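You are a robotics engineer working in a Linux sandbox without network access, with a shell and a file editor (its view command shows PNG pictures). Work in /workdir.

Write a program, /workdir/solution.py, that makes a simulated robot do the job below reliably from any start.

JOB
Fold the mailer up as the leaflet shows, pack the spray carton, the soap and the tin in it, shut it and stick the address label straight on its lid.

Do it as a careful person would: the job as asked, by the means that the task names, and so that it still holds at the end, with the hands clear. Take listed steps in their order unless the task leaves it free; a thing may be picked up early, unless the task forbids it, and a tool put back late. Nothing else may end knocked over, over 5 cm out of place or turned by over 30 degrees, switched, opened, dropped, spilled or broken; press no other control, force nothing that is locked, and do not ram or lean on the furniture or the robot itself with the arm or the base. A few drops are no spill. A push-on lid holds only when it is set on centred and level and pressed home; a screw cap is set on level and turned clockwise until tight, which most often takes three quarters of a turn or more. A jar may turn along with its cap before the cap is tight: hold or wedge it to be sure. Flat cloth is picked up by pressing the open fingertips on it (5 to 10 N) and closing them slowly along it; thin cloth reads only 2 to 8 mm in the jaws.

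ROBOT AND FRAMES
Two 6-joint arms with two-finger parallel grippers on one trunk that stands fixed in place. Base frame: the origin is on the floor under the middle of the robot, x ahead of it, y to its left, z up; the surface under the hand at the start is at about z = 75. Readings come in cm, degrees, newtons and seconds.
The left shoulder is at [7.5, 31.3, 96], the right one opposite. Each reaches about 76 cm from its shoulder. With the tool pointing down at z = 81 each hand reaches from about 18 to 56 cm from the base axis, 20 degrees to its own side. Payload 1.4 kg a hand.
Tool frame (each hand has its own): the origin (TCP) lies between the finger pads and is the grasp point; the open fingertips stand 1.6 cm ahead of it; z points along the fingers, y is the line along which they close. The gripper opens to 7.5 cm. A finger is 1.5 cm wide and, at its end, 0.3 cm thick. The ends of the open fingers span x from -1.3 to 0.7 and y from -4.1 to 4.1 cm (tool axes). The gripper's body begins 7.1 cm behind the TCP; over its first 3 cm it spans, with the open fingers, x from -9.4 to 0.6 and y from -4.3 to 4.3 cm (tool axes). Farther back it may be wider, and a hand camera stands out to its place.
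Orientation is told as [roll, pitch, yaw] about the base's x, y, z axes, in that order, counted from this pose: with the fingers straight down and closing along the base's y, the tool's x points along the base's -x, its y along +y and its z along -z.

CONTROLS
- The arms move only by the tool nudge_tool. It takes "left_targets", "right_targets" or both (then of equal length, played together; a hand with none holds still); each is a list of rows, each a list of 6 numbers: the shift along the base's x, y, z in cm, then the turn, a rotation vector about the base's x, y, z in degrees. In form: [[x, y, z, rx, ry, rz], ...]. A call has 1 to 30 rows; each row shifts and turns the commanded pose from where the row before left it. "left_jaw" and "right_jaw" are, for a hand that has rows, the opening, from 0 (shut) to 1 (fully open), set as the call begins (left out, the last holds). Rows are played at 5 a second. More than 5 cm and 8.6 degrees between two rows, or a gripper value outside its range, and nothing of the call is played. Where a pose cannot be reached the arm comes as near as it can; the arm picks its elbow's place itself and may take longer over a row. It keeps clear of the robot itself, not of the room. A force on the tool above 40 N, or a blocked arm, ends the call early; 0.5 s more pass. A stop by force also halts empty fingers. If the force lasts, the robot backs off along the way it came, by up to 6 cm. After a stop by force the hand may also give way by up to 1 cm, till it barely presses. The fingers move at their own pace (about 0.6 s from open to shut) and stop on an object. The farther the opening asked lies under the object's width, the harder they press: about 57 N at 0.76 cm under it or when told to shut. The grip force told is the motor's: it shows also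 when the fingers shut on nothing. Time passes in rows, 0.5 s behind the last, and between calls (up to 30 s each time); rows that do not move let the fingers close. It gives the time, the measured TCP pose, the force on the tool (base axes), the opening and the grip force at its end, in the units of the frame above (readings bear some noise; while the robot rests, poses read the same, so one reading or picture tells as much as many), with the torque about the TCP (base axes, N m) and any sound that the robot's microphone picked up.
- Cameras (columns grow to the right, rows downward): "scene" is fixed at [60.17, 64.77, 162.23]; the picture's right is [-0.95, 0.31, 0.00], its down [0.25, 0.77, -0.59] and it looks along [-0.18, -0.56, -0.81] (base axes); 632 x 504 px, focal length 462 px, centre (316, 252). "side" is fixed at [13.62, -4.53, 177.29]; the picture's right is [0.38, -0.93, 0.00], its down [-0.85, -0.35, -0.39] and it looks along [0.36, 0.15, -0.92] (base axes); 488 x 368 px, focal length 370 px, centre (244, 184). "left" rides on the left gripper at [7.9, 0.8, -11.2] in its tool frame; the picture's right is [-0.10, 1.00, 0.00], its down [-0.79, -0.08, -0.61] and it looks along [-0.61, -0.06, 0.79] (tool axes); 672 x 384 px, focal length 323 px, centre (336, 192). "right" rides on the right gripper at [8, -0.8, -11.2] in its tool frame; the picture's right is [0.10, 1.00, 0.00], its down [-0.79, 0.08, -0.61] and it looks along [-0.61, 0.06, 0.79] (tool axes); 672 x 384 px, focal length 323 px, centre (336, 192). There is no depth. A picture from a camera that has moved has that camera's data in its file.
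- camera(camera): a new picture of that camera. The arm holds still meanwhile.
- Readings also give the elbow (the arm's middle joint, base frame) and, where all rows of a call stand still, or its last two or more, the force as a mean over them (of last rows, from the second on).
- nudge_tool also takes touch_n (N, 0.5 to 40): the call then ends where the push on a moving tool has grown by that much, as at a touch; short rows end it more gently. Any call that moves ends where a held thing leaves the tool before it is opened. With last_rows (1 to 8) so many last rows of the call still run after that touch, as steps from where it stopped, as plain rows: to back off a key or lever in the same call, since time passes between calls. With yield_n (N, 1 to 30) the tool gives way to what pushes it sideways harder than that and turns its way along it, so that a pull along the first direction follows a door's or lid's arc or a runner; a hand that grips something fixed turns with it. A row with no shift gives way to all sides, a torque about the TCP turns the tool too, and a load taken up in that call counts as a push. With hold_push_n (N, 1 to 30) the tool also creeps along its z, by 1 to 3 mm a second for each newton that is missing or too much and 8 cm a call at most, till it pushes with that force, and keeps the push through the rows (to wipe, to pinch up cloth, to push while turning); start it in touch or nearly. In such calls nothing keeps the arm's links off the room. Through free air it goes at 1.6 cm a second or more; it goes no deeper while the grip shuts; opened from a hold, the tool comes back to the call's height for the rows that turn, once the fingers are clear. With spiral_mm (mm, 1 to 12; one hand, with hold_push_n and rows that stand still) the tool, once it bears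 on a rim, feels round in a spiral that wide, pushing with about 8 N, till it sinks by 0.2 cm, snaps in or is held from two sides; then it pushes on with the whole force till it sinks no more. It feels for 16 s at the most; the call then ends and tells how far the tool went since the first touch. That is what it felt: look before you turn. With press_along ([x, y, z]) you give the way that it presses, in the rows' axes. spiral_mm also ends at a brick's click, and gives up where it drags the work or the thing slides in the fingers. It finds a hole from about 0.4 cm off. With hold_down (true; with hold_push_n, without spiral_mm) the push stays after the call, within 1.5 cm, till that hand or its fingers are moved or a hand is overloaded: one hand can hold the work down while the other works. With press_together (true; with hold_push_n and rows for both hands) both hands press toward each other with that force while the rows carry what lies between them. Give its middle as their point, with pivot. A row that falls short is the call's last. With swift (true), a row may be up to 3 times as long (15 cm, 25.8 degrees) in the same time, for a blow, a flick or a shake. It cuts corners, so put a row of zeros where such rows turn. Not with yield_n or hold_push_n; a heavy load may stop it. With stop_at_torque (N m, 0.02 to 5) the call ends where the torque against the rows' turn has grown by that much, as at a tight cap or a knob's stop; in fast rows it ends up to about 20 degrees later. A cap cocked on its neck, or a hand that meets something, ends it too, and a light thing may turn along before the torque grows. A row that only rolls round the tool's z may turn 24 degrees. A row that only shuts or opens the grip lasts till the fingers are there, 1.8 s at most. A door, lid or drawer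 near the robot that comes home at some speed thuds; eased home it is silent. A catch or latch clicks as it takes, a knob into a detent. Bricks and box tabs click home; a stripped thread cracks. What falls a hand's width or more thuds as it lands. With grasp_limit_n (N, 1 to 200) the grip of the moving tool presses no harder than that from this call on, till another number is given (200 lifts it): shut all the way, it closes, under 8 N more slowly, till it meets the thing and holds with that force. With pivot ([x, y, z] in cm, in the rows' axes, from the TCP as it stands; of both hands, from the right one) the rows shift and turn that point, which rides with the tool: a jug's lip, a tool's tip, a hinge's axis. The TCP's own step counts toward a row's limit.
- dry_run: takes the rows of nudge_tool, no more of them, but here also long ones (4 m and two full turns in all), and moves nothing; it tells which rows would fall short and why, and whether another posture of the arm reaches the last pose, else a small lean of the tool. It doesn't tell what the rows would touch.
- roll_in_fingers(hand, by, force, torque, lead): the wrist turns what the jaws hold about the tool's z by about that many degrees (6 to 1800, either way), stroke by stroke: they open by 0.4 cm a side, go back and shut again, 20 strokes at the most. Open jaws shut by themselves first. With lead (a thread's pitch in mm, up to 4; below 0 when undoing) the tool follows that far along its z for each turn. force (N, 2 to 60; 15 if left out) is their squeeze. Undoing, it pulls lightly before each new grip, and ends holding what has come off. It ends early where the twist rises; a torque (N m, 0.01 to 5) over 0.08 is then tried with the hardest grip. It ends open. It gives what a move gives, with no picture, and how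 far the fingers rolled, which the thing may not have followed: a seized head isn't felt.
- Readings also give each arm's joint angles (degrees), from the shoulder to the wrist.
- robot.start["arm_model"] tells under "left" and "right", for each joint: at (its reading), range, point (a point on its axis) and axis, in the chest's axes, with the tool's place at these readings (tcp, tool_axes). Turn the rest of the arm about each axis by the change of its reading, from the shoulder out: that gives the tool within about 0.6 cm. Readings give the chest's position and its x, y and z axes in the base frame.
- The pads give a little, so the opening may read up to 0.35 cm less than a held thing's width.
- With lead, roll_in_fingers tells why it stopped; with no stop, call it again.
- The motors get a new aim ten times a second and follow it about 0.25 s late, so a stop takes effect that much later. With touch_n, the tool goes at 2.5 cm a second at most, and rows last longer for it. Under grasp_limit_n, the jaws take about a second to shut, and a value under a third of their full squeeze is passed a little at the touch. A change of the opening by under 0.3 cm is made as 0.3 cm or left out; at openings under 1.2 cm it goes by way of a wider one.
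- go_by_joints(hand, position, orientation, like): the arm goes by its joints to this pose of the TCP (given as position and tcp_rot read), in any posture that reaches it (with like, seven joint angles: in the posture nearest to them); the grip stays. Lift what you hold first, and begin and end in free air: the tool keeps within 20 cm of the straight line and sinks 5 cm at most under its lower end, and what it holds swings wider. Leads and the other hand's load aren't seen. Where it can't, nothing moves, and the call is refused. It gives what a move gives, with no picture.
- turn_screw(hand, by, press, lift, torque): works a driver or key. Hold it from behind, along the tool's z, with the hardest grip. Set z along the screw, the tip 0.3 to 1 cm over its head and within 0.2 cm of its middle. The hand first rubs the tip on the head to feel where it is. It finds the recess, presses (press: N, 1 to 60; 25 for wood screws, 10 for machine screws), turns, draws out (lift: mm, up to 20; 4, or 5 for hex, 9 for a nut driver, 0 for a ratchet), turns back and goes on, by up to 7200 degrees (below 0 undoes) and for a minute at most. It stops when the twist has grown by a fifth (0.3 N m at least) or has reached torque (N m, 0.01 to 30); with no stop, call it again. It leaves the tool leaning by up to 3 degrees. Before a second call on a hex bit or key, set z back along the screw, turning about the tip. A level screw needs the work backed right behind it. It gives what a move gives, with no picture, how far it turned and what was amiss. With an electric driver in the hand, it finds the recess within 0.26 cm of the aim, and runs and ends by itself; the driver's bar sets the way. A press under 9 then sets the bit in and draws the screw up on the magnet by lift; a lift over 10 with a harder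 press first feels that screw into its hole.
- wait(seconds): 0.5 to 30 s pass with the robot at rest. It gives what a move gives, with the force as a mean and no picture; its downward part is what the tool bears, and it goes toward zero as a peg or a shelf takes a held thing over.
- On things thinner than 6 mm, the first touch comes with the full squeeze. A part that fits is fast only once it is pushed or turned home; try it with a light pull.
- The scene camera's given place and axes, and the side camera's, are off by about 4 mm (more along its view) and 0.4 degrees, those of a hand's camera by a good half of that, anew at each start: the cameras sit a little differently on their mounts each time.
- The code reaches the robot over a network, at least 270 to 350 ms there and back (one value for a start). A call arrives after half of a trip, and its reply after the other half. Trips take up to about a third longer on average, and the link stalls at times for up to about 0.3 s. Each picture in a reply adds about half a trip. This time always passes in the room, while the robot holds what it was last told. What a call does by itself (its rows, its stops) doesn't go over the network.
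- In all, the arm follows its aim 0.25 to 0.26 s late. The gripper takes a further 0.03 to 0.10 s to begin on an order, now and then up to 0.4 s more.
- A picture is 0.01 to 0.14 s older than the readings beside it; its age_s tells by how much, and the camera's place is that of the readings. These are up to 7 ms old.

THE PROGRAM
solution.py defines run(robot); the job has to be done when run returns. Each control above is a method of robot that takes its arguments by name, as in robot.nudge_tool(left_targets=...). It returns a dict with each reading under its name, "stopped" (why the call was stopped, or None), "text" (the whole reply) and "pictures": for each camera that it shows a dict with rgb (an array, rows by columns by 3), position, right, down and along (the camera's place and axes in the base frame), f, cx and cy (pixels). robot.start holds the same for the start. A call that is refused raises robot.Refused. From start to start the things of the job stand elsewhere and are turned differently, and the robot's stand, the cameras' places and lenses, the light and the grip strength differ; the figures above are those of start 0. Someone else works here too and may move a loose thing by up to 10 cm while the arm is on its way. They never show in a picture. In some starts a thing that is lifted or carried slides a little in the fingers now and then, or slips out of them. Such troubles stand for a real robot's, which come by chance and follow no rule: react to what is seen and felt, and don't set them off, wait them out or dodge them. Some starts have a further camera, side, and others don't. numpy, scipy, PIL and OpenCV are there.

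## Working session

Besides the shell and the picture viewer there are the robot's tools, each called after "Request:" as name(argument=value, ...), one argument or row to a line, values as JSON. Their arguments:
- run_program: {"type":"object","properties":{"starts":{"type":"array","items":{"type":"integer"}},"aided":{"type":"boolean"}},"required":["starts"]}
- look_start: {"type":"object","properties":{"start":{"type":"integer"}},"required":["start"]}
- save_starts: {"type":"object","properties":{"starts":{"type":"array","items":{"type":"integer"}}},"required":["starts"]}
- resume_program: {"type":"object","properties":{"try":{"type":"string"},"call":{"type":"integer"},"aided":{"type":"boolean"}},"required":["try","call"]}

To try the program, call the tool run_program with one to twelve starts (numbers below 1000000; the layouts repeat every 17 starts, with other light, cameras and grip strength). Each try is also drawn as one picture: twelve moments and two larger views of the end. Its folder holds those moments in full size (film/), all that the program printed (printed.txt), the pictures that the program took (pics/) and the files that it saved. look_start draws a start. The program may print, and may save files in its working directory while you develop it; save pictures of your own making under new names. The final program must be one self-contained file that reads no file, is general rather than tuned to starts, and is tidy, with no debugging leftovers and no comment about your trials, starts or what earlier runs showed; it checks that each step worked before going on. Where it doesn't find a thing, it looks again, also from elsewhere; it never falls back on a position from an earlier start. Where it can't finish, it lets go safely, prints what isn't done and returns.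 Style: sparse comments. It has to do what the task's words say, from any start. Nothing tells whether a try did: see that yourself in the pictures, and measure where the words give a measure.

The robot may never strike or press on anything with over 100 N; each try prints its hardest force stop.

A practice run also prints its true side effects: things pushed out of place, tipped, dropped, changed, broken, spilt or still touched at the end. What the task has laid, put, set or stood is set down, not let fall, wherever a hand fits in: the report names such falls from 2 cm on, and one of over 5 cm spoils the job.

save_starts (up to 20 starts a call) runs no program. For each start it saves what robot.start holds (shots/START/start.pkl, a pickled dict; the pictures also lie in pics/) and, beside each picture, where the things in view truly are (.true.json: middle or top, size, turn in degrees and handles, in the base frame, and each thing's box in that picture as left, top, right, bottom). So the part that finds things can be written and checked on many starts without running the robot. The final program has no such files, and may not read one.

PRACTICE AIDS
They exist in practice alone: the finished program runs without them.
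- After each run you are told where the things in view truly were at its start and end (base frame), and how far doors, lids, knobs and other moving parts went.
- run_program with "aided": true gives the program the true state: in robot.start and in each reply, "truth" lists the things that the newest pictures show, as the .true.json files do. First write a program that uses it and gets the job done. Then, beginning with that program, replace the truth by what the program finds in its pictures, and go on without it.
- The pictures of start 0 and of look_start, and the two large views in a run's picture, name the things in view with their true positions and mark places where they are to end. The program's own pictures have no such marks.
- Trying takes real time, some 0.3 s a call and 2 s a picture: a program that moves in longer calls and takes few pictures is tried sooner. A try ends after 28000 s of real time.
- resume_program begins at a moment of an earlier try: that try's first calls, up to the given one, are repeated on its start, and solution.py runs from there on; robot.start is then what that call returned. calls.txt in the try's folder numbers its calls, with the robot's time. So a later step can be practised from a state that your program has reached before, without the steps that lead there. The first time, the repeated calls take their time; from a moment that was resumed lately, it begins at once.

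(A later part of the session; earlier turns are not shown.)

```bash
cd /workdir; cat dev/src/c_rig.py dev/src/d_look.py dev/src/d_move.py
```

```text
class Rig:
    """Both arms and all cameras, worked in a frame that lies on the table."""
    def __init__(s,robot):
        s.robot=robot; s.last=robot.start; s.heard=''; s.carrier=s.emptied_at=s.bar=None
        s.arms={h:Arm(robot.start,h) for h in HAND.values()}; s.resume={}
        s.fixed=[name for name in ('scene','side') if name in robot.start['pictures']]
        s.bias={name:s.arms[name].bias if name in s.arms else np.zeros(6) for name in s.fixed+list(s.arms)}
        s.frame(0,0,0)
    def frame(s,x,y,yaw): s.origin,s.axes=vec(x,y,TABLE),rz(yaw)
    def local(s,p): return s.axes.T@(p-s.origin)
    def world(s,p): return s.origin+s.axes@p
    def tip(s,h):
        arm=s.arms[h]
        return s.local(arm.fk(arm.joints(s.last))[0])
    def aim(s,h):
        p,R=s.arms[h].goal
        return s.local(p),s.axes.T@R
    def gap(s,h): return s.last[h+'_finger_gap']
    def send(s,**call):
        s.last=reply=s.robot.nudge_tool(**call)
        s.heard+=' '.join(line for line in reply['text'].split('\n') if 'heard' in line)
        short='out of reach' in reply['text'] and any(np.any(call.get(h+'_targets')) for h in s.arms)
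        for h,arm in s.arms.items():
            if reply['stopped'] or short and h+'_targets' in call:
                s.resume.setdefault(h,(*arm.goal,arm.force)); arm.sync(reply)
        return not (reply['stopped'] or short)
    def play(s,ways,jaw=None,step=2.5,turn=6,still=0,free=False,brace=None,**options):
        """Move hands along ways, whose points are a place, or (place, orientation[, force]).

        With free, the miss at the end trims later moves. The hand named by brace pushes against the moving one.
        """
        plans={}
        for h,way in ways.items():
            R=s.aim(h)[1]; points=[]
            for w in way:
                p,turned,F=(*w,ZERO)[:3] if np.ndim(w[0]) else (w,None,ZERO); R=R if turned is None else turned
                points.append((s.world(vec(*p)),s.axes@R,s.axes@vec(*F)))
            plans[h]=s.arms[h].plan(points,step,turn)
        for other,pose in s.resume.items():
            if other not in ways and norm(pose[0]-s.arms[other].goal[0])<2.5:
                s.arms[other].goal,s.arms[other].force=pose[:2],pose[2]; plans[other]=[pose]
        if brace: plans[brace]=[(*s.arms[brace].goal,vec(-F[0],-F[1],s.arms[brace].force[2])) for _,_,F in plans[h]]
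        s.resume={}; n=max(map(len,plans.values()))+still
        plans={h:poses+poses[-1:]*(n-len(poses)) for h,poses in plans.items()}
        if jaw is not None: options.update({h+'_jaw':g/7.5 for h,g in (jaw if isinstance(jaw,dict) else dict.fromkeys(ways,jaw)).items()})
        done=s.perform(plans,options)
        for h in ways if free and done else (): s.settle(h)
        return done
    def settle(s,h):
        """Learn from a miss in free air. A wide one means that the robot has dropped a push between two calls."""
        arm=s.arms[h]; goal=(*arm.goal,ZERO)
        if norm(s.lag(h))<1.8 or norm(s.last[h+'_wrist_force'])>11: return arm.trim(s.last)
        arm.sync(s.last); s.perform({h:arm.plan([goal],2,5)},{})
    def perform(s,plans,options,tries=2):
        """Play poses. After a jolt, or when a hand has been emptied, take up the rest of them."""
        arms={h:copy.copy(s.arms[h]) for h in plans}
        rows={h:[arms[h].row(*pose) for pose in poses] for h,poses in plans.items()}
        for h,arm in arms.items(): vars(s.arms[h]).update(vars(arm))
        n=len(rows[h])
        for i in range(0,n,30):
            if s.send(**{h+'_targets':rows[h][i:i+30] for h in rows},**options): continue
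            stop=re.search(r'stopped in row (\d+).*: the (held thing|force)',s.last['text'])
            if not stop or tries<1 or 'touch_n' in options: return False
            k=min(i+int(stop[1]),n)-1; jolted=stop[2]=='force'
            if s.carrier and not jolted: s.emptied_at=s.tip(s.carrier)
            return s.take_up({h:poses[k:] for h,poses in plans.items()},n-k,options,tries-1-jolted)
        return True
    def take_up(s,plans,n,options,tries=0):
        """Go on after a stop, at which the robot drops the commands of both hands."""
        plans={h:plans.get(h,[pose]*n) for h,pose in s.resume.items()}; s.resume={}
        return s.perform(plans,options,tries)
    def go(s,h,*way,**options): return s.play({h:way},**options)
    def hover(s,h,*way,**options): return s.go(h,*way,step=3.5,turn=8,free=True,**options)
    def press(s,h,p,R,force):
        s.hover(h,(p-10*R[:,2],R),p+1.4*Z,jaw=0); s.go(h,p,(p,None,-force*Z),step=.7)
    def withdraw(s,h,by=9):
        p,R=s.aim(h); s.go(h,p,p-R[:,2]*by)
    def bear_down(s,h,force): s.go(h,(*s.aim(h),-force*Z))
    def grip(s,h,gap,force=200):
        for _ in range(3):
            was=s.gap(h)
            if not s.send(**{h+'_targets':[[0]*6],h+'_jaw':gap/7.5},grasp_limit_n=force): s.take_up({},2,{}); continue
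            if abs(s.gap(h)-gap)<.4 if gap else s.last[h+'_grip_force']>.6*min(force,40): break
            if abs(was-s.gap(h))<.1: break
        return s.gap(h)
    def pinch(s,h,force=200):
        """Shut a hand, and tell whether there is card in it."""
        return .1<s.grip(h,0,force)<1
    def lag(s,h): return s.tip(h)-s.aim(h)[0]
    def wait(s,seconds): s.last=s.robot.wait(seconds=seconds)
    def look(s,*names): return [View(name,s.robot.camera(camera=name)['pictures'][name],s) for name in names]
def hand_points(p,R,gap):
    share=np.linspace(0,1,7)[:,None,None,None]
    return p+np.vstack([(part[:,None]*share+part*(1-share)).reshape(-1,3) for part in hand_parts(gap)])@R.T
def distance(points,blocks):
    """The least distance of points from blocks, each given by its axes, middle and half sizes."""
    return min([np.linalg.norm(np.maximum(np.abs((points-c)@R)-half,0),axis=-1).min() for R,c,half in blocks],default=99.)
def blocks_of(body):
    if isinstance(body,Mailer):
        return [(R,t+R@(corners.max(0)+corners.min(0))/2,np.ptp(corners,axis=0)/2+.15*Z) for corners,R,t,_ in body.faces()]
    R,c=body.axes(),body.origin(); half=vec(*body.size)/2
    if isinstance(body,Label): return [(R,c+R@vec(4.3,0,3.75),vec(6,5.9,3.8)),(R,c+7.4*Z,vec(4,3,.2))]
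    return [(R,c+half[2]*Z,half)]
def reaching(side,p,yaw=0,least=5):
    """A hand pointing down at p, leaning back toward its shoulder as far as the distance asks, or away from the shelf."""
    out=vec(p[0]-6,p[1]-30*side,0); lean=np.interp(norm(out)+.5*max(p[2]-TABLE-8,0),[30,45,56,65],[least,max(least,9),27,46])
    return spin(Y,np.clip(6*(23.5-p[0]),0,32))@spin(unit(np.cross(out,Z)),lean)@tool(yaw)

class Watcher(Rig):
    """Keeps track of the mailer and of the other things on the table."""
    def survey(s):
        """Find the flat mailer, calibrate arms and cameras on its outline, then find all else."""
        spread=dict(x=3,y=3,yaw=8); s.firm=set(); s.things={}
        for _ in range(3):
            s.frame(0,0,0)
            s.play({HAND[side]:[(vec(25,5+24*side,19),tool(-20*side))] for side in SIDES},jaw=0,step=4,turn=8)
            views=s.look(*s.fixed,*s.arms)
            mailer=fit(search(Mailer(x=38.,y=5.),views,21,54,3),views,spread,(4,3,2,1.5,1,.6,.4),True)
            x,y=np.clip(mailer['x'],32,42),np.clip(mailer['y'],-8,16)
            for u,v,z,yaw,du,out in ((31-x,None,20,0,15,0),(3,22,15,-85,0,15),(7,15,13,-35,20,25),(-2,15,13,60,10,25),(-4,10,12,0,25,10)):
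                s.play({HAND[side]:[(vec(x+u,y+v*side if v else 38*side,z),tool(yaw*side,du,-out*side))] for side in SIDES},step=4,turn=8)
                views+=s.look(*s.arms)
            mailer=fit(mailer,views,spread,(2.5,2,1.5,1,.6,.4,.3),True)
            if mailer.support[1]>.85: break
            for bias in s.bias.values(): bias[:]=0
        else: raise Failed('the flat mailer was not found')
        for arm in s.arms.values(): arm.goal=arm.fk(arm.q)[:2]
        s.adopt(mailer); s.foot,s.end=80,-45; s.table=np.uint8(np.abs(Plan.GRID[0]-44)<29)
        for kind in GOODS+(Label,): s.find(kind,views)
        s.measure_table(Plan(views,0))
    def adopt(s,mailer): s.mailer=mailer; s.frame(mailer['x'],mailer['y'],mailer['yaw'])
    def measure_table(s,plan):
        """Mark the table's top; find its front edge, its right end by the glass wall, and the foot of the leaflet at its back."""
        known=Plan.raster(sum(map(blocks_of,[s.mailer,*s.things.values()]),[]),1.5)
        bare=plan.seen&(known==0); warm=warmth(plan.rgb); middle=np.s_[50:100,70:210]
        wood=np.where(bare,np.sign(warm-.5*np.median(warm[middle][bare[middle]])),0)
        front=np.cumsum(wood[:70,70:210].sum(1)).argmin()
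        back=int(np.median(np.cumsum(cv2.blur((wood+known)[100:145,120:170],(11,1)),0).argmax(0)))+100
        s.edge,s.foot=plan.CORNER[0]+plan.CELL*vec(front,back)
        width=np.cumsum(((wood>0)|(known>0))[front:back].mean(0)-.5)
        s.table[:]=0; s.table[front:back,width.argmin()+1:width.argmax()+1]=1; s.end=plan.CORNER[1]+plan.CELL*(width.argmin()+1)
    def sight(s,kind,views,guess=None):
        """The best match for a thing in the pictures, or None. A match near the guess counts for more."""
        on_table=cv2.dilate(s.table,np.ones((7,7),'u1'))
        areas=[on_table]+[on_table*Plan.around(guess.origin(),radius) for radius in (13,3) if guess]
        starts=[thing for thing,likeness in Plan(views,kind.size[2]).spot(kind,areas) if likeness>.4]+[guess]*bool(guess)
        fits=[fit(thing,views,dict(x=1,y=1,yaw=10),(1,.7,.5,.3,.3)) for thing in starts]
        def merit(thing): return np.prod(thing.support)/(2 if guess and norm(thing.origin()-guess.origin())>13 else 1)
        return max([thing for thing in fits if thing.support[0]>15 and thing.support[1]>.45],key=merit,default=None)
    def find(s,kind,views,guess=None):
        """Find a thing in the pictures; failing that, look for it from elsewhere."""
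        spots=[vec(x,kind.side*y,TABLE+18) for x,y in ((31,38),(42,28),(30,16),(40,44),(30,-16),(31,-38))]
        if guess: spots.insert(0,vec(max(guess['x']-7,27),guess['y'],TABLE+16))
        spots+=[vec(21,kind.side*y,TABLE+20) for y in (18,40)]
        while not (thing:=s.sight(kind,views,guess)):
            if not spots: raise Failed(f'the {kind.name} was not found')
            p=spots.pop(0); side=1 if p[1]>0 else -1; h=HAND[side]; R=reaching(side,p,0,4); blocks=s.obstacles()
            if s.rooms(h,[(p,R)],7.5,blocks)[0]>1: s.travel(h,p,R,7.5,blocks,s.roundabout(h,p),jaw=7.5); views=s.look(h,*s.fixed)
        s.things[kind]=thing
        return thing
    def locate(s,expected={},hands=HAND.values()):
        """Measure the mailer's place and creases, and move the frame to it.

        expected gives the creases that were just worked: an angle, or the least, likeliest and greatest.
        """
        views=s.look(*s.fixed,*hands); guess=s.mailer.posed({k:np.median(a) for k,a in expected.items()})
        spread=dict(x=1.5,y=1.5,yaw=5); spread.update({k:1 if k in s.firm else 10 if k in expected else 4 for k in guess.pose if k in CUT})
        def agreement(mailer): return sum(v.agreement(mailer) for v in views)
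        def refine(mailer):
            for v in views: v.error[:]=0; v.place()
            mailer=fit(mailer,views,spread); spans={k:a for k,a in expected.items() if np.ndim(a)}
            for k,(least,likely,greatest) in spans.items():
                angles=[mailer[k],*np.arange(least,greatest+1,6.)]
                mailer=max((mailer.posed({k:a}) for a in angles),key=lambda m:agreement(m)-.03*abs(m[k]-likely))
            return fit(mailer,views,spread,(.8,.5,.3)) if spans else mailer
        mailer=refine(guess)
        if mailer.support[1]<.7: mailer=max(mailer,refine(search(guess,views,12,22.5)),key=agreement)
        s.adopt(mailer)
        return mailer
    def park(s,*sides):
        """Lift hands clear, to where their cameras overlook the mailer."""
        ways={}
        for side in sides or SIDES:
            p=s.aim(HAND[side])[0]; spot=s.origin+vec(-6,22*side,18); spot[0]=np.clip(spot[0],25,36)
            ways[HAND[side]]=[vec(*p[:2],max(p[2],12)),(s.local(spot),s.axes.T@reaching(side,spot,-15*side))]
        s.play(ways,step=4,turn=8,free=True)
    def let_go(s):
        """Set down what is carried, open both hands and draw them back."""
        for side,h in HAND.items():
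            if h==s.carrier: s.go(h,s.aim(h)[0]*[1,1,0]+.5*Z,touch_n=8); s.carrier=None
            s.go(h,s.aim(h)); s.grip(h,min(s.gap(h)+3.5,7.5)); p,R=s.aim(h)
            if abs(p[1])<20 or p[2]<12: s.go(h,p-7*R[:,2]+2*Z,step=1.5)
        s.park()
    def insist(s,step):
        """Repeat a step till it tells that it has worked."""
        for _ in range(3):
            if step(): return
            s.let_go(); s.locate()
        raise Failed(f'{step.__name__} did not work in three tries')
    def obstacles(s,*but):
        leaning=spin(Y,30); leaflet=(leaning,vec(s.foot,10,TABLE)+leaning@vec(5,0,15),vec(5,30,20))
        shelf=(np.eye(3),vec(0,0,TABLE),vec(17,70,13)); shoulders=[(np.eye(3),vec(6,30*side,90),vec(7,7,15)) for side in SIDES]
        glass=(np.eye(3),vec(40,s.end-14,TABLE),vec(60,10,60))
        return [leaflet,shelf,glass]+shoulders+[b for body in (s.mailer,*s.things.values()) if type(body) not in but for b in blocks_of(body)]
    def rooms(s,h,poses,gap,blocks):
        """A hand's distance from the blocks in a row of base frame poses; below zero where it cannot follow."""
        arm=copy.copy(s.arms[h]); arm.q=arm.posture(*poses[0][:2]); rooms=np.full(len(poses),-1.)
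        for k,(p,R,*_) in enumerate(poses):
            try: arm.q=arm.solve(p,R)
            except Failed: break
            wrist=arm.fk(arm.q)[2][4]; rooms[k]=min(distance(hand_points(p,R,gap),blocks),wrist[1]-s.end-2.8,1.5)
        return rooms
    def travel(s,h,p,R,gap,blocks,vias=([],),load=0,**options):
        """Go to a pose of the base frame by the first of some ways that keeps the hand and its load clear."""
        def room(way):
            poses=arm.plan([(p,R,ZERO) for p,R in way],3,15); rooms=s.rooms(h,poses,gap,blocks)
            if load: rooms=np.minimum(rooms,[distance(p+circle(load),blocks) for p,_,_ in poses])
            return rooms.min()+rooms.mean()/10
        arm=s.arms[h]; start,turned=arm.goal; middle=arm.fk((arm.q+arm.posture(p,R))/2)[1]; ways=[]
        for via in vias:
            for style,ending in ((R,1),(middle,2),(middle,1),(tool(0,10),1),(tool(0,10),2),(turned,1)):
                ways.append([(at,turned if norm((at-start)[:2])<1 else style if len(via)-k>=ending else R) for k,at in enumerate(via)]+[(p,R)])
        best=(-9,)
        for way in ways:
            best=max(best,(room(way),way),key=lambda option:option[0])
            if best[0]>1.6: break
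        return s.hover(h,*[(s.local(p),s.axes.T@R) for p,R in best[1]],**options)
    def roundabout(s,h,p):
        """Ways to a place: straight, or wide of the box."""
        side=1 if h=='left' else -1; start=s.arms[h].goal[0]; up=vec(*start[:2],max(start[2],TABLE+12.5))
        return [[up]]+[[up,s.mailer.origin()+vec(u,v*side,13)] for u,v in ((-3,24),(5,29),(-8,20),(5,36))]
# What the work sweeps through, as (least u, greatest u, greatest |v|), at the height of the goods and of the feeder.
FLAT_LOW,FLAT_HIGH=((-13,30,15),(-6,14,24.5),(-2,4,27),(6,11,19)),((-8,10,29),(10,18,23),(18,30,15))
ROLL_LOW,ROLL_HIGH=((-18,7,19),(-6,6,24.5),(-3,1,28.5)),((-16,4,37),(4,8,25))
WORK_X=41.5
SHUTTING=(41,1)
def overlook(p,R):
    """A place above p from which the hand's camera sees all round it."""
    back=3*(R[:,0]-R[:,2])
    return vec(max(p[0]+back[0],np.clip(p[0],22,26)),p[1]+back[1],12.5)
def zone(at,spans): return [(np.eye(3),vec(at[0]+(a+b)/2,at[1],TABLE),vec((b-a)/2,v,9)) for a,b,v in spans]

class Arranger(Watcher):
    """Slides the mailer and the goods to where both hands can work on them."""
    def choose_places(s):
        """Choose places for creasing and for rolling the side walls that keep the hands clear of the feeder."""
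        feeder=Plan.raster(blocks_of(s.things[Label]),1.5)
        def beside(x,spans,ys): return x,min(ys,key=lambda y:(feeder&Plan.raster(zone((x,y),spans))).sum())
        s.creasing=beside(np.clip(s.foot-30.5,30,max(35.5,s.edge+9)),FLAT_HIGH,range(3,13))
        s.rolling=beside(WORK_X,ROLL_HIGH,range(s.creasing[1],19))
        s.packing=WORK_X,min(s.rolling[1],10); s.swept=zone(s.creasing,FLAT_LOW)+zone(s.packing,ROLL_LOW+((0,12,19),))
        s.swept+=zone((WORK_X,s.creasing[1]),ROLL_LOW[:2])+zone(s.rolling,ROLL_LOW[:2])
        for t in np.linspace(0,1,6): s.swept+=blocks_of(s.dragged(t))
    def dragged(s,t):
        """The mailer part of the way to where it is creased; it keeps to the left, away from the feeder."""
        x,y=s.creasing[0]-s.mailer['x'],s.creasing[1]-s.mailer['y']
        return s.mailer.posed(dict(x=s.mailer['x']+x*t,y=s.mailer['y']+y*(min(2*t,1) if y>0 else t),yaw=s.mailer['yaw']*(1-t)))
    def berth(s,thing,slack):
        """Shifts that lead a thing to the nearest place where it is out of the way and easy to pick up; none if it lies well."""
        others=[b for kind in GOODS if kind is not type(thing) and kind in s.things for b in blocks_of(s.things[kind])]
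        feeder=Plan.raster(blocks_of(s.things[Label]),2); x,y=Plan.GRID; here=thing.origin()
        solid=Plan.raster(others)|feeder; reach=np.hypot(x-6,y-30*thing.side)
        apart,aside,edges=[Plan.leeway(thing,mask) for mask in (solid,Plan.raster(s.swept),1-s.table)]
        margin=np.min([apart-3,aside-1,edges-1,51-reach,x-s.nearest,y*thing.side-5,(y-s.end-12)/3],0)
        if margin[tuple(Plan.cell(here))]>-slack: return []
        clearance=cv2.distanceTransform(1-feeder,cv2.DIST_L2,5)*Plan.CELL-3
        limits=apart,Plan.leeway(thing,Plan.raster(blocks_of(s.mailer))),edges+1,clearance,x-22.3
        passable=np.all([limit>=min(limit[tuple(Plan.cell(here))]-.4,.7) for limit in limits],0)
        cost=np.hypot(x-here[0],y-here[1])-12*np.minimum(margin,1.5)-24*np.minimum(aside,0)
        t=np.linspace(0,1,41)[:,None]
        for k in cost.argsort(None)[:3000]:
            shift=vec(x.flat[k],y.flat[k],TABLE)-here
            for bow in (0,.1,-.1,.17,-.17,.25,-.25):
                way=shift*t+bow*np.cross(Z,shift)*np.sin(np.pi*t)
                if passable[tuple(Plan.cell(here+way).T)].all(): return list(way[5::5]) if norm(shift)>1.5 else []
        return []
    def approach(s,kind,pose,gap):
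        """Hover over a thing and measure it anew, till it is found where it was expected."""
        h=HAND[kind.side]; s.frame(0,0,0)
        for _ in range(4):
            was=s.things[kind]; p,R=pose(was); p=s.world(overlook(p,R))
            s.travel(h,p,R,gap,s.obstacles(),s.roundabout(h,p),jaw=gap,grasp_limit_n=200)
            thing=s.find(kind,s.look(h),was)
            if norm(thing.origin()-was.origin())>2: continue
            p,R=pose(thing); s.hover(h,(p+4.5*Z,R)); was,thing=thing,s.find(kind,s.look(h),thing)
            if norm(thing.origin()-was.origin())<1.5: return thing
        raise Failed(f'the {kind.name} would not stay put')
    def slide(s,kind,slack):
        """Slide one of the goods to its berth under the fingertips."""
        h=HAND[kind.side]
        def on_top(at,turn): return vec(*at[:2],kind.size[2]),reaching(kind.side,at,heading(at-vec(6,30*kind.side,0))+turn,4*(at[0]>27))
        def course(thing):
            """Where to press on a thing, the hand's turn that leaves it most room, and the shifts for which there is room."""
            at=thing.origin()+X*np.clip(24-thing['x'],0,1.2); blocks=s.obstacles(kind); shifts=s.berth(thing,slack)
            def rooms(turn):
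                p,R=on_top(at,turn); poses=[(p+z*Z,R) for z in (10,5,0)]+[on_top(at+shift,turn) for shift in shifts]
                return np.minimum.accumulate(s.rooms(h,[(s.world(p),R) for p,R in poses],2,blocks))[2:]
            turn=max((0,45,-45,75,-75),key=lambda turn:rooms(turn).mean()-abs(turn)/200)
            return at,turn,shifts[:sum(rooms(turn)[1:]>.7)]
        for _ in range(3):
            if not s.berth(s.things[kind],slack): break
            thing=s.approach(kind,lambda thing:on_top(*course(thing)[:2]),2); at,turn,shifts=course(thing); slack=max(slack,.5)
            if not shifts: break
            p,R=on_top(at,turn); x,y,_=thing.origin()+shifts[-1]
            s.go(h,(p+1.2*Z,R),p,(p,R,-6*Z),step=.8)
            if s.lag(h)[2]>-.55 or s.last[h+'_wrist_force'][2]>4:
                s.go(h,*[(*on_top(at+shift,turn),3*unit(shift-before)-6*Z) for before,shift in zip([ZERO]+shifts,shifts)],step=1,turn=3,still=1)
                thing=thing.posed(dict(x=x,y=y))
            s.go(h,s.aim(h),s.aim(h)[0]+6*Z); s.find(kind,s.look(h),thing)
        s.go(h,s.aim(h)[0]*[1,1,0]+max(s.aim(h)[0][2],13)*Z); s.adopt(s.mailer)
    def clear_table(s):
        s.choose_places(); s.nearest=29
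        for _ in range(2):
            for kind in GOODS:
                if s.berth(s.things[kind],.5): s.slide(kind,0)
    def drag(s):
        """Slide the flat mailer under two fingertips."""
        def at(side,t,push=0):
            def spot(t): m=s.dragged(t); return m.origin()+m.axes()@vec(u,13*side,.3)
            return s.local(spot(t)),s.axes.T@reaching(side,spot(t),0,3),push*(.55*s.axes.T@unit(spot(t)-spot(t-.01))-Z)
        for attempt in range(7):
            u=8.5 if s.mailer['x']-13*abs(sind(s.mailer['yaw']))<30 else 0
            s.play({HAND[side]:[(at(side,0)[0]+z*Z,at(side,0)[1]) for z in (12,6)] for side in SIDES},jaw=0,step=3.5,turn=8,free=True)
            was=s.origin; s.locate()
            if norm(s.origin-was)>1.5: continue
            if norm(s.origin[:2]-s.creasing)<1.2+.2*attempt and abs(s.mailer['yaw'])<3+.5*attempt: return s.park()
            s.play({HAND[side]:[at(side,0)[0]+1.3*Z,at(side,0),(*at(side,0)[:2],-8*Z)] for side in SIDES},step=.9)
            s.play({HAND[side]:[at(side,t,8) for t in np.linspace(0,1,9)[1:]] for side in SIDES},step=1,turn=3,still=1)
            s.play({HAND[side]:[at(side,1),at(side,1)[0]+4*Z] for side in SIDES}); s.adopt(s.dragged(1))
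        raise Failed('the mailer would not slide')
```

```bash
cd /workdir; cat dev/src/e_fold.py
```

```text
def torque(angle,length):
    """What it takes to bend a fresh crease, in N cm."""
    return .03*length*min(angle,13+.43*(angle-13))

class Flap:
    """Poses for raising a flat panel with the outer finger, which pushes on its cut edge and then on its underside."""
    GAP=5
    def __init__(s,u,v,depth): s.side,s.hinge,s.depth=int(np.sign(v)),vec(u,v,.15),depth
    def at(s,angle,radius,tilt=8,along=0,across=0,lift=0,down=0):
        out=s.side*Y; Q,T=spin(s.side*X,angle),spin(s.side*X,-tilt)
        return s.hinge+Q@(out*radius+(lift-.15)*Z)-T@out*s.GAP/2,T@tool(0,6),Q@(across*Z-along*out)-down*Z

def on_front(side,inward,v,radius=4.3,push=(0,0),out=30):
    """A pose with the jaws across the front wall while that leans out a little."""
    return vec(-5.64,side*v,.15)+spin(Y,-11)@vec(inward,0,radius),tool(-90*side,11,-out*side),vec(push[0],push[1]*side,0)
def on_back_ear(side,wall,du,down=0,back=0):
    R=tool(0,du)
    return vec(5.64,9.4*side,.15)+spin(Y,-wall)@vec(4.4,0,3.2)-R[:,2]*back,R,-down*Z
def on_back_ears(*way): return {h:[on_back_ear(side,*point) for point in way] for side,h in HAND.items()}
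def on_inner_wall(outer,top,inner,along):
    """The v and z of a point on the outer face of the inner side wall."""
    def way(angle): return vec(cosd(angle),sind(angle))
    return vec(9.83,.15)+6.9*way(outer)+.68*way(outer+top)+along*way(outer+top+inner)+.2*way(outer+top+inner-90)
def astride(side,z,down=0,out=0): return vec(3,9.5*side,z),tool(0,45),vec(0,out*side,-down)

class Folder(Arranger):
    """Makes the open box out of the flat mailer."""
    def pick_edge(s,flap):
        """Catch a flat panel's cut edge on a fingertip, by friction."""
        h,r=HAND[flap.side],flap.depth
        for _ in range(4):
            s.hover(h,flap.at(0,r+1.1,lift=8),jaw=flap.GAP); s.locate(hands=[h])
            s.hover(h,flap.at(0,r+1.1,lift=3),flap.at(0,r+1.1,lift=1.2))
            s.go(h,flap.at(0,r+1.1,down=4),flap.at(0,r-.2,along=3.5,down=4),flap.at(0,r,along=8.5,down=4),step=.5,still=1)
            s.go(h,flap.at(0,r,along=8.5,down=2),flap.at(0,r,along=8.5),flap.at(8,r,along=8.5,across=1),step=.2)
            if s.lag(h)[1]*flap.side>-2.2: return
            s.go(h,flap.at(0,r,lift=2.5))
    def raise_flaps(s,side):
        """Bend up the end of a side panel, so that a finger fits under it later, and fold the back ear."""
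        h,other=HAND[side],HAND[-side]; inner,top,ear=('inner',side),('top',side),('back ear',side)
        def raised(): return s.mailer[inner]+s.mailer[top]>12
        for _ in range(4):
            if raised() and s.mailer[ear]>72: return
            s.press(other,vec(7,-3.5*side,.3),tool(0,20,30*side),20)
            if not raised():
                flap=Flap(1,17.1*side,6.9); r=flap.depth; s.pick_edge(flap)
                s.go(h,*[flap.at(a,r,along=9,across=1.5) for a in (20,30,40,50,58)],step=.8)
                p,R,force=flap.at(62,r,along=9,across=1.5); s.go(h,(p-s.lag(h)*[0,1,1],R,force),step=.8)
                s.go(h,flap.at(45,r,along=2),flap.at(30,r+1),flap.at(35,r+3),step=1.5)
                s.mailer.pose.update({inner:20,top:5})
            if s.mailer[ear]<=72:
                flap=Flap(8.5,9.48*side,5.12); r=flap.depth
                if s.mailer[ear]<9:
                    s.pick_edge(flap); s.go(h,*[flap.at(a,r,along=9,across=1.5) for a in (18,28,38)],step=.6)
                    s.go(h,flap.at(25,r,along=3),flap.at(15,r+1),step=1)
                else: s.hover(h,flap.at(0,r+1.5,15,lift=9),flap.at(15,r+1),jaw=flap.GAP)
                s.go(h,flap.at(3,r+1.3,28),flap.at(0,r+.8,30,down=1),step=1)
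                s.go(h,flap.at(0,r-.6,30,2,down=1),flap.at(15,r-1,30,2,1),*[flap.at(a,3.8,30,1,torque(a,6.3)/3.8) for a in (30,45,65)],step=.7)
                over=[flap.at(a,3.8,np.interp(a,[90,150],[28,18]),0,torque(a,6.3)/3.8,-.15) for a in np.linspace(80,172,8)]
                s.go(h,*over,flap.at(176,3.8,18,0,12,-.15),step=1.2,still=3)
                s.go(h,*[flap.at(a,r,20) for a,r in ((172,3.8),(150,3.8),(120,4),(90,4.5),(80,8))],step=1.5)
            s.withdraw(other); s.park(); s.locate({inner:(0,20,36),ear:(0,90,102)})
        raise Failed('the flaps did not stay up')
    def crease_front(s):
        """Tip the mailer by a back ear, take the front wall from below, stand it up and crease it."""
        h,other,v='right','left',-5.5
        def finger(p,du,out,gap,force=ZERO):
            R=tool(90,du,out); return vec(*p)-R[:,1]*gap/2,R,force
        def wall(angle,radius,out,du,share,along=0):
            Q=spin(Y,angle); return finger(vec(-5.64,v,.15)+Q@vec(-radius,0,-.2),du,out,5,Q@vec(along*share,0,share*torque(angle,19)/radius))
        def tipped(angle): return on_back_ear(1,back-angle,26-angle)
        back=s.take_back_ears(26,1); s.go(other,*[tipped(a) for a in (7,14,21)],step=1,turn=3,still=1)
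        s.hover(h,finger((-12.9,v,13),5,15,7.5),finger((-12.9,v,8),15,15,7.5),jaw=7.5)
        s.go(h,finger((-12.8,v,4.7),20,15,7.5),finger((-10.9,v,3.8),20,15,7.5),step=1)
        s.play({h:[s.aim(h)],other:[tipped(21),tipped(11)]},jaw={h:0},step=.5,turn=2,grasp_limit_n=30)
        if not s.pinch(h,30): return False
        s.grip(other,3); s.withdraw(other,6)
        s.go(h,finger((-5.64,v,5.6),0,25,0),step=1,turn=4); s.go(h,finger((-5.64,v,3.2),0,25,0),step=1)
        s.locate({'front':88}); s.press(other,vec(1.5,5,.3),tool(-90,0,-30),18); s.locate()
        s.go(h,wall(85,3.6,28,3,.3),wall(80,5.9,30,12,.6,-3),jaw=5,brace=other,step=1)
        s.go(h,*[wall(a,5.7,30,10,1.1) for a in (90,105,118,127)],brace=other,step=1); s.wait(20)
        s.go(h,*[wall(a,5.7,30,10,share) for a,share in ((115,.7),(100,.3),(80,0))],on_front(-1,0,4.5),brace=other,step=1.5)
        return True
    def fold_front_ear(s,side):
        """Sweep a front ear round and pinch it flat on the wall, which the other hand holds."""
        h,other=HAND[side],HAND[-side]
        def finger(inward,v,gap=5.4,radius=4.3,push=(0,0)): return on_front(side,inward-gap/2,v,radius,push,34)
        s.hover(h,finger(-2.2,16,radius=11),jaw=5.4); s.locate({'front':79}); s.hover(h,finger(-2.2,13.5))
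        s.go(h,*[finger(n,v,push=F) for n,v,F in ((0,13.5,(.5,0)),(2,13.1,(1.5,-.5)),(3.3,11.9,(1.5,-1)),(3.4,10.2,(.5,-2)))],step=1,brace=other)
        s.go(h,finger(3.3,9.8,4.2,push=(0,-2)),finger(3.3,7.8,4.2,push=(0,-3)),jaw=4.2,step=.7,brace=other,grasp_limit_n=200)
        s.go(h,finger(.1,7,0),jaw=0,step=.3,brace=other,grasp_limit_n=30)
        if not s.pinch(h,30) or s.gap(h)<.42: return False
        s.bear_down(h,10); s.mailer.pose['front ear',side]=168; s.leave_front(-side)
        return True
    def leave_front(s,side):
        h=HAND[side]; v=abs(s.aim(h)[0][1])
        s.go(h,on_front(side,0,v),on_front(side,1,v),jaw=4.2,step=.4,grasp_limit_n=200)
        s.go(h,on_front(side,1,v+1,8.5),on_front(side,1,v+3,12))
    def fold_front(s):
        """Crease the front wall and fold both its ears, each hand holding the wall for the other."""
        s.locate({'front':(0,s.mailer['front'],90),**{('front ear',side):(0,s.mailer['front ear',side],115) for side in SIDES}})
        if s.mailer['front']>50: s.hover('right',on_front(-1,0,7,12),on_front(-1,-.4,4.5),jaw=5)
        elif not s.crease_front(): return False
        if not s.pinch('right',40): return False
        if s.aim('left')[0][2]<2: s.withdraw('left',10)
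        s.go('right',s.aim('right')); s.bear_down('right',10)
        if not (s.fold_front_ear(1) and s.fold_front_ear(-1)): return False
        s.locate({('front ear',1):103}); s.press('left',vec(1,5,.3),tool(-90,0,-30),18); s.leave_front(-1); s.withdraw('left',10); s.park()
        mailer=s.locate({'front':(30,68,90),**{('front ear',side):(0,103,115) for side in SIDES}})
        return mailer['front']>50 and min(mailer['front ear',side] for side in SIDES)>55
    def take_back_ears(s,du,*sides):
        """Pinch back ears, and tell the angle of the back wall."""
        def above(wall,du,back): return {HAND[side]:[on_back_ear(side,wall,du,0,back)] for side in sides}
        for _ in range(4):
            s.play(above(s.mailer['back'],du+10,8),jaw=4,step=3.5,turn=8,free=True); was=s.origin
            wall=s.locate(hands=[HAND[side] for side in sides])['back']
            if norm(s.origin-was)>2: continue
            s.play(above(wall,du+2,3),free=True); s.play(above(wall,du,0),step=1.5,free=True)
            if all([s.pinch(HAND[side]) for side in sides]): return wall
            s.play(above(wall,du,0),jaw=4,still=3)
        raise Failed('the back ears could not be taken')
    def leave_back_ear(s,side):
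        h=HAND[side]; s.go(h,s.aim(h),step=.7); s.grip(h,3.5); p,R=s.aim(h)
        s.go(h,p+vec(-2,0,5),(p+vec(-2,7*side,9),tool(0,20,-20*side)))
    def raise_back(s,goal,end):
        """Turn the back wall up by both its ears, stroke by stroke, and slide the mailer to a place meanwhile."""
        def stroke(last):
            s.play(on_back_ears(*[(a,du+a-wall,max(a-68,0)*.33) for a in np.linspace(wall,last,6)]),turn=5,still=1)
            return last,du+last-wall
        du=np.clip(s.mailer['back']-25,17,28); wall=s.take_back_ears(du,*SIDES)
        while wall<58 or du>wall-36:
            wall=stroke(max(wall,min(wall+39,62)))[0]; du=max(17,wall-38)
            for side,h in HAND.items():
                s.grip(h,2); s.go(h,on_back_ear(side,wall,du),turn=8,still=1); s.grip(h,0)
        wall,du=stroke(max(wall,72)); s.carry(goal,*SIDES); stroke(end); s.mailer.pose['back']=91
    def crease_back(s):
        s.raise_back((WORK_X,s.creasing[1]),96); s.wait(12)
        s.play(on_back_ears((85,47,4),(70,32,1),(58,22)),turn=5)
        s.play(on_back_ears((58,22)),jaw=3.5,still=2); s.play(on_back_ears((58,26,0,7))); s.park()
        return s.locate({'back':(0,52,90)})['back']>33
    def lay_bar(s):
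        """Stand the back wall up, lay the open left fingers on the ears and close them to draw the front wall up."""
        h,other='left','right'; R=tool(90,0,-45)
        def at(u,z,force=ZERO): return vec(u,4,z-.45),R,force
        def front_finger(): return s.tip(h)[0]-s.gap(h)/2
        s.raise_back(s.rolling,92); s.go(other,s.aim(other)); s.grip(other,2)
        s.go(other,(s.aim(other)[0]+vec(1,0,.9),tool(0,48)),still=1); s.grip(other,0); s.bear_down(other,14); s.leave_back_ear(1)
        s.go(h,(vec(-7,15,15),tool(0,20,-30)),jaw=7.5,step=3,turn=8); front=s.locate({'back':90})['front']
        corner,_,z=vec(-5.64,0,.15)+spin(Y,front)@vec(-6.56,0,2.6); gap=min(2.3-corner,7.5); u=corner+.5+gap/2
        s.hover(h,(vec(-5,10,14),tool(70,10,-35)),at(u,11),at(u,z+1.2),jaw=gap)
        s.go(h,at(u,z+.1),at(u,z-.2,vec(1,0,-7)),step=.4,still=1)
        travel=.117*max(88.5-front,1); goal=front_finger()+travel; push=1
        while goal-front_finger()>.2 and gap>4:
            stride=np.clip(goal-front_finger(),.35,.8); t=np.clip(1-(goal-front_finger()-stride)/travel,0,1)
            gap-=stride; u+=stride/2; push=np.clip(push-3*s.lag(h)[0],-2,4)
            s.go(h,at(u,z+(6.7-z)*t,vec(push,0,-10-5*t)),jaw=gap,step=.4,still=1)
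        s.go(h,at(u,6.7,vec(push-1,0,-18))); s.bar=*s.arms[h].goal,vec(min(push,0)-1,0,-18); s.leave_back_ear(-1); s.hold_bar()
    def hold_bar(s,**options):
        p,R,force=s.bar; s.go('left',(s.local(p),s.axes.T@R,force),**options)
    def bar_place(s): return s.world(s.tip('left'))[0]
    def shift_bar(s,goal):
        """Roll the barring hand a little at a time: the walls lean toward the finger that rises."""
        way=np.sign(goal-s.bar_place())
        for _ in range(10):
            if (goal-s.bar_place())*way<.08: break
            p,R,force=s.bar; s.bar=p+.05*way*X,spin(Y,-.4*way)@R,force; s.hold_bar(still=1)
    def right_bar(s):
        """Bring back the barred walls if they have toppled."""
        if s.bar and abs(drift:=s.bar_place()-s.barred)>.9: s.shift_bar(s.barred+.4*np.sign(drift))
    def lift_bar(s):
        p=s.aim('left')[0]; s.bar=None
        s.go('left',p,p+vec(-.3,0,1.5),p+vec(-4,0,4),(vec(-6,10,14),tool(70,10,-35)),(vec(-7,15,15),tool(0,20,-30)),step=3,turn=8)
    def bar_walls(s):
        """Hold front and back wall nearly upright with the left hand alone."""
        s.lay_bar(); s.go('right',(vec(-.5,-17,14),tool(90,5,15)),vec(-.5,-13,14),jaw=0,step=3,turn=8)
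        if s.ease_walls(): s.barred=s.bar_place(); return True
        s.lift_bar(); s.park(); s.wait(5); s.locate({'front':(36,68,90),'back':(24,46,90)})
        return False
    def ease_walls(s):
        """Spread and shift the fingers till both walls lean out just enough for the side wall's top."""
        gap=s.gap('left')
        for slack in (2.4,2.7,3.1,3.1,3.1,3.1,3.1):
            mailer=s.locate({'front':(66,87,90),'back':(42,87,90)}); front,back=mailer['front'],mailer['back']
            if min(front,back)<70: break
            if max(abs(front-87.3),abs(back-86.7))<slack: return True
            if abs(front+back-174)>abs(back-front+.6):
                gap=np.clip(gap+(front+back-174)/8.2,3.6,7.2); s.hold_bar(jaw=gap,still=2,grasp_limit_n=200)
            else: s.shift_bar(s.bar_place()+.05*(back-front+.6))
        return 83.5<min(front,back) and max(front,back)<91
    def unbar(s):
        s.lift_bar(); s.locate(); s.go('right',astride(-1,s.tip('right')[2],2)); s.carry(s.packing,-1); s.bear_down('right',8); s.locate()
    def roll_wall(s,side):
        """Lift a side panel, roll it over the ears and pinch it down till its tabs click into the base."""
        h=HAND[side]
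        def finger(at,out,gap=0,push=(0,0),u=-.5,du=25):
            R=tool(0,du,-out*side); return vec(u,at[0]*side,at[1])+R[:,1]*side*gap/2,R,vec(0,push[0]*side,push[1])
        def under(angles,out,depth): return finger(on_inner_wall(*angles,6.6)+vec(.5,0)-depth*vec(sind(out-16),cosd(out-16)),out)
        s.hover(h,finger((26,9),30),finger((26,1.2),38),jaw=0)
        for angle in (32,38,44):
            s.go(h,finger((23.3,.7),38),under((0,8,angle),38,2.2),step=.8,still=1); s.go(h,under((3,11,42),38,4.8),step=1.2,still=1)
            if s.lag(h)[1]*side<2.2: break
            s.go(h,finger((26,1),38))
        else: raise Failed('the side panel could not be lifted')
        s.go(h,under((26,10,34),34,4.8),finger(on_inner_wall(45,10,33,2.2),27),finger(on_inner_wall(62,10,33,2.5),20),step=1.2)
        s.go(h,finger(on_inner_wall(74,11,36,2.9),20,7.5),jaw=7.5,step=.6,grasp_limit_n=200); s.right_bar()
        s.go(h,finger((7.2,9.6),18,7.5,(-1,-1)),finger((5.8,8.5),17,7.5,(-1,-2)),finger((4.8,7.1),15,7.5,(0,-2)),step=1)
        s.go(h,finger((4.6,5.5),8,5.8,(0,-2)),jaw=5.8,step=.5); s.go(h,finger((5.4,4.3),3,4.6,(0,-2)),jaw=4.6,step=.5)
        s.go(h,finger((6.3,3.6),0,3.8,(0,-1),3,45),jaw=3.8,step=.8,turn=5)
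        s.go(h,astride(side,3.2),jaw=0,step=.3,grasp_limit_n=7,still=3); s.grip(h,0,7)
    def seat_wall(s,side):
        """Squeeze the wall to draw its tabs over their slots, slacken the grip and push till they click."""
        h=HAND[side]; arm=s.arms[h]; s.heard=''
        for _ in range(9):
            s.right_bar(); s.go(h,astride(side,3.2))
            if s.grip(h,0)>1: s.grip(h,2.4); s.go(h,astride(side,2.8)); s.grip(h,0)
            s.go(h,astride(side,3.2,0,3),jaw=0,grasp_limit_n=3,still=4)
            arm.contact=vec(.5,0,-8.7); s.go(h,astride(side,2,5,3),astride(side,2,19,3),step=.4,still=3)
            clicked='click' in s.heard
            if clicked: s.grip(h,1.3); s.go(h,astride(side,2,21),jaw=1.3,still=1)
            else: s.go(h,astride(side,2,5)); s.grip(h,2.4); s.go(h,astride(side,2,10,-2),astride(side,2,19,-3),step=.4,still=2)
            s.go(h,astride(side,2.2,8),jaw=2.4); arm.contact=ZERO
            if clicked: break
        s.grip(h,0,30)
        if 'click' not in s.heard: raise Failed('the tabs did not click home')
        creases={(name,side):90 for name in ('outer','top','inner','front ear','back ear')}
        s.mailer.pose.update(creases,front=87,back=87); s.firm|={*creases,'front','back'}
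    def carry(s,goal,*sides):
        """Slide the mailer to a place with the hands that hold it."""
        shift,turn=s.local(vec(*goal,TABLE)),-s.mailer['yaw']; ways={}
        for h in map(HAND.get,sides):
            (p,R),force=s.aim(h),s.axes.T@s.arms[h].force; push=-.5*force[2]*unit(rz(turn)@p+shift-p)
            ways[h]=[(rz(turn*t)@p+shift*t,rz(turn*t)@R,force+push) for t in np.linspace(0,1,5)]
            ways[h]+=[ways[h][-1]]*2+[(*ways[h][-1][:2],force)]
        s.play(ways,step=.8,turn=3,still=1); s.adopt(s.mailer.posed(dict(x=goal[0],y=goal[1],yaw=0)))
    def leave_walls(s,goal=None):
        s.play({h:[(s.tip(h),tool(0,45),-2*Z)] for h in s.arms}); s.carry(goal or s.packing,*SIDES); s.play({h:[s.aim(h)] for h in s.arms},jaw=2.6,still=2,grasp_limit_n=200)
        s.play({h:[s.aim(h)[0]+vec(-2,0,3),(s.aim(h)[0]+vec(-4,0,8),tool(0,35)),(vec(-5,14*side,13),tool(0,20))] for side,h in HAND.items()})
        s.park(); s.locate()
    def place_box(s,goal):
        """Take the open box by its side walls and slide it to a place, unless it stands there."""
        for _ in range(3):
            if norm(s.origin[:2]-goal)<1.5 and abs(s.mailer['yaw'])<4: return
            s.play({h:[(vec(-4,12*side,12),tool(0,30))] for side,h in HAND.items()},jaw=4.5,step=3.5,turn=8,free=True); s.locate()
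            s.play({h:[(vec(-1.5,9.5*side,9),tool(0,45)),vec(1,9.5*side,4.5)] for side,h in HAND.items()},step=1.5,free=True)
            for h in s.arms: s.grip(h,0,25)
            s.leave_walls(goal)
        raise Failed('the box would not slide')
```

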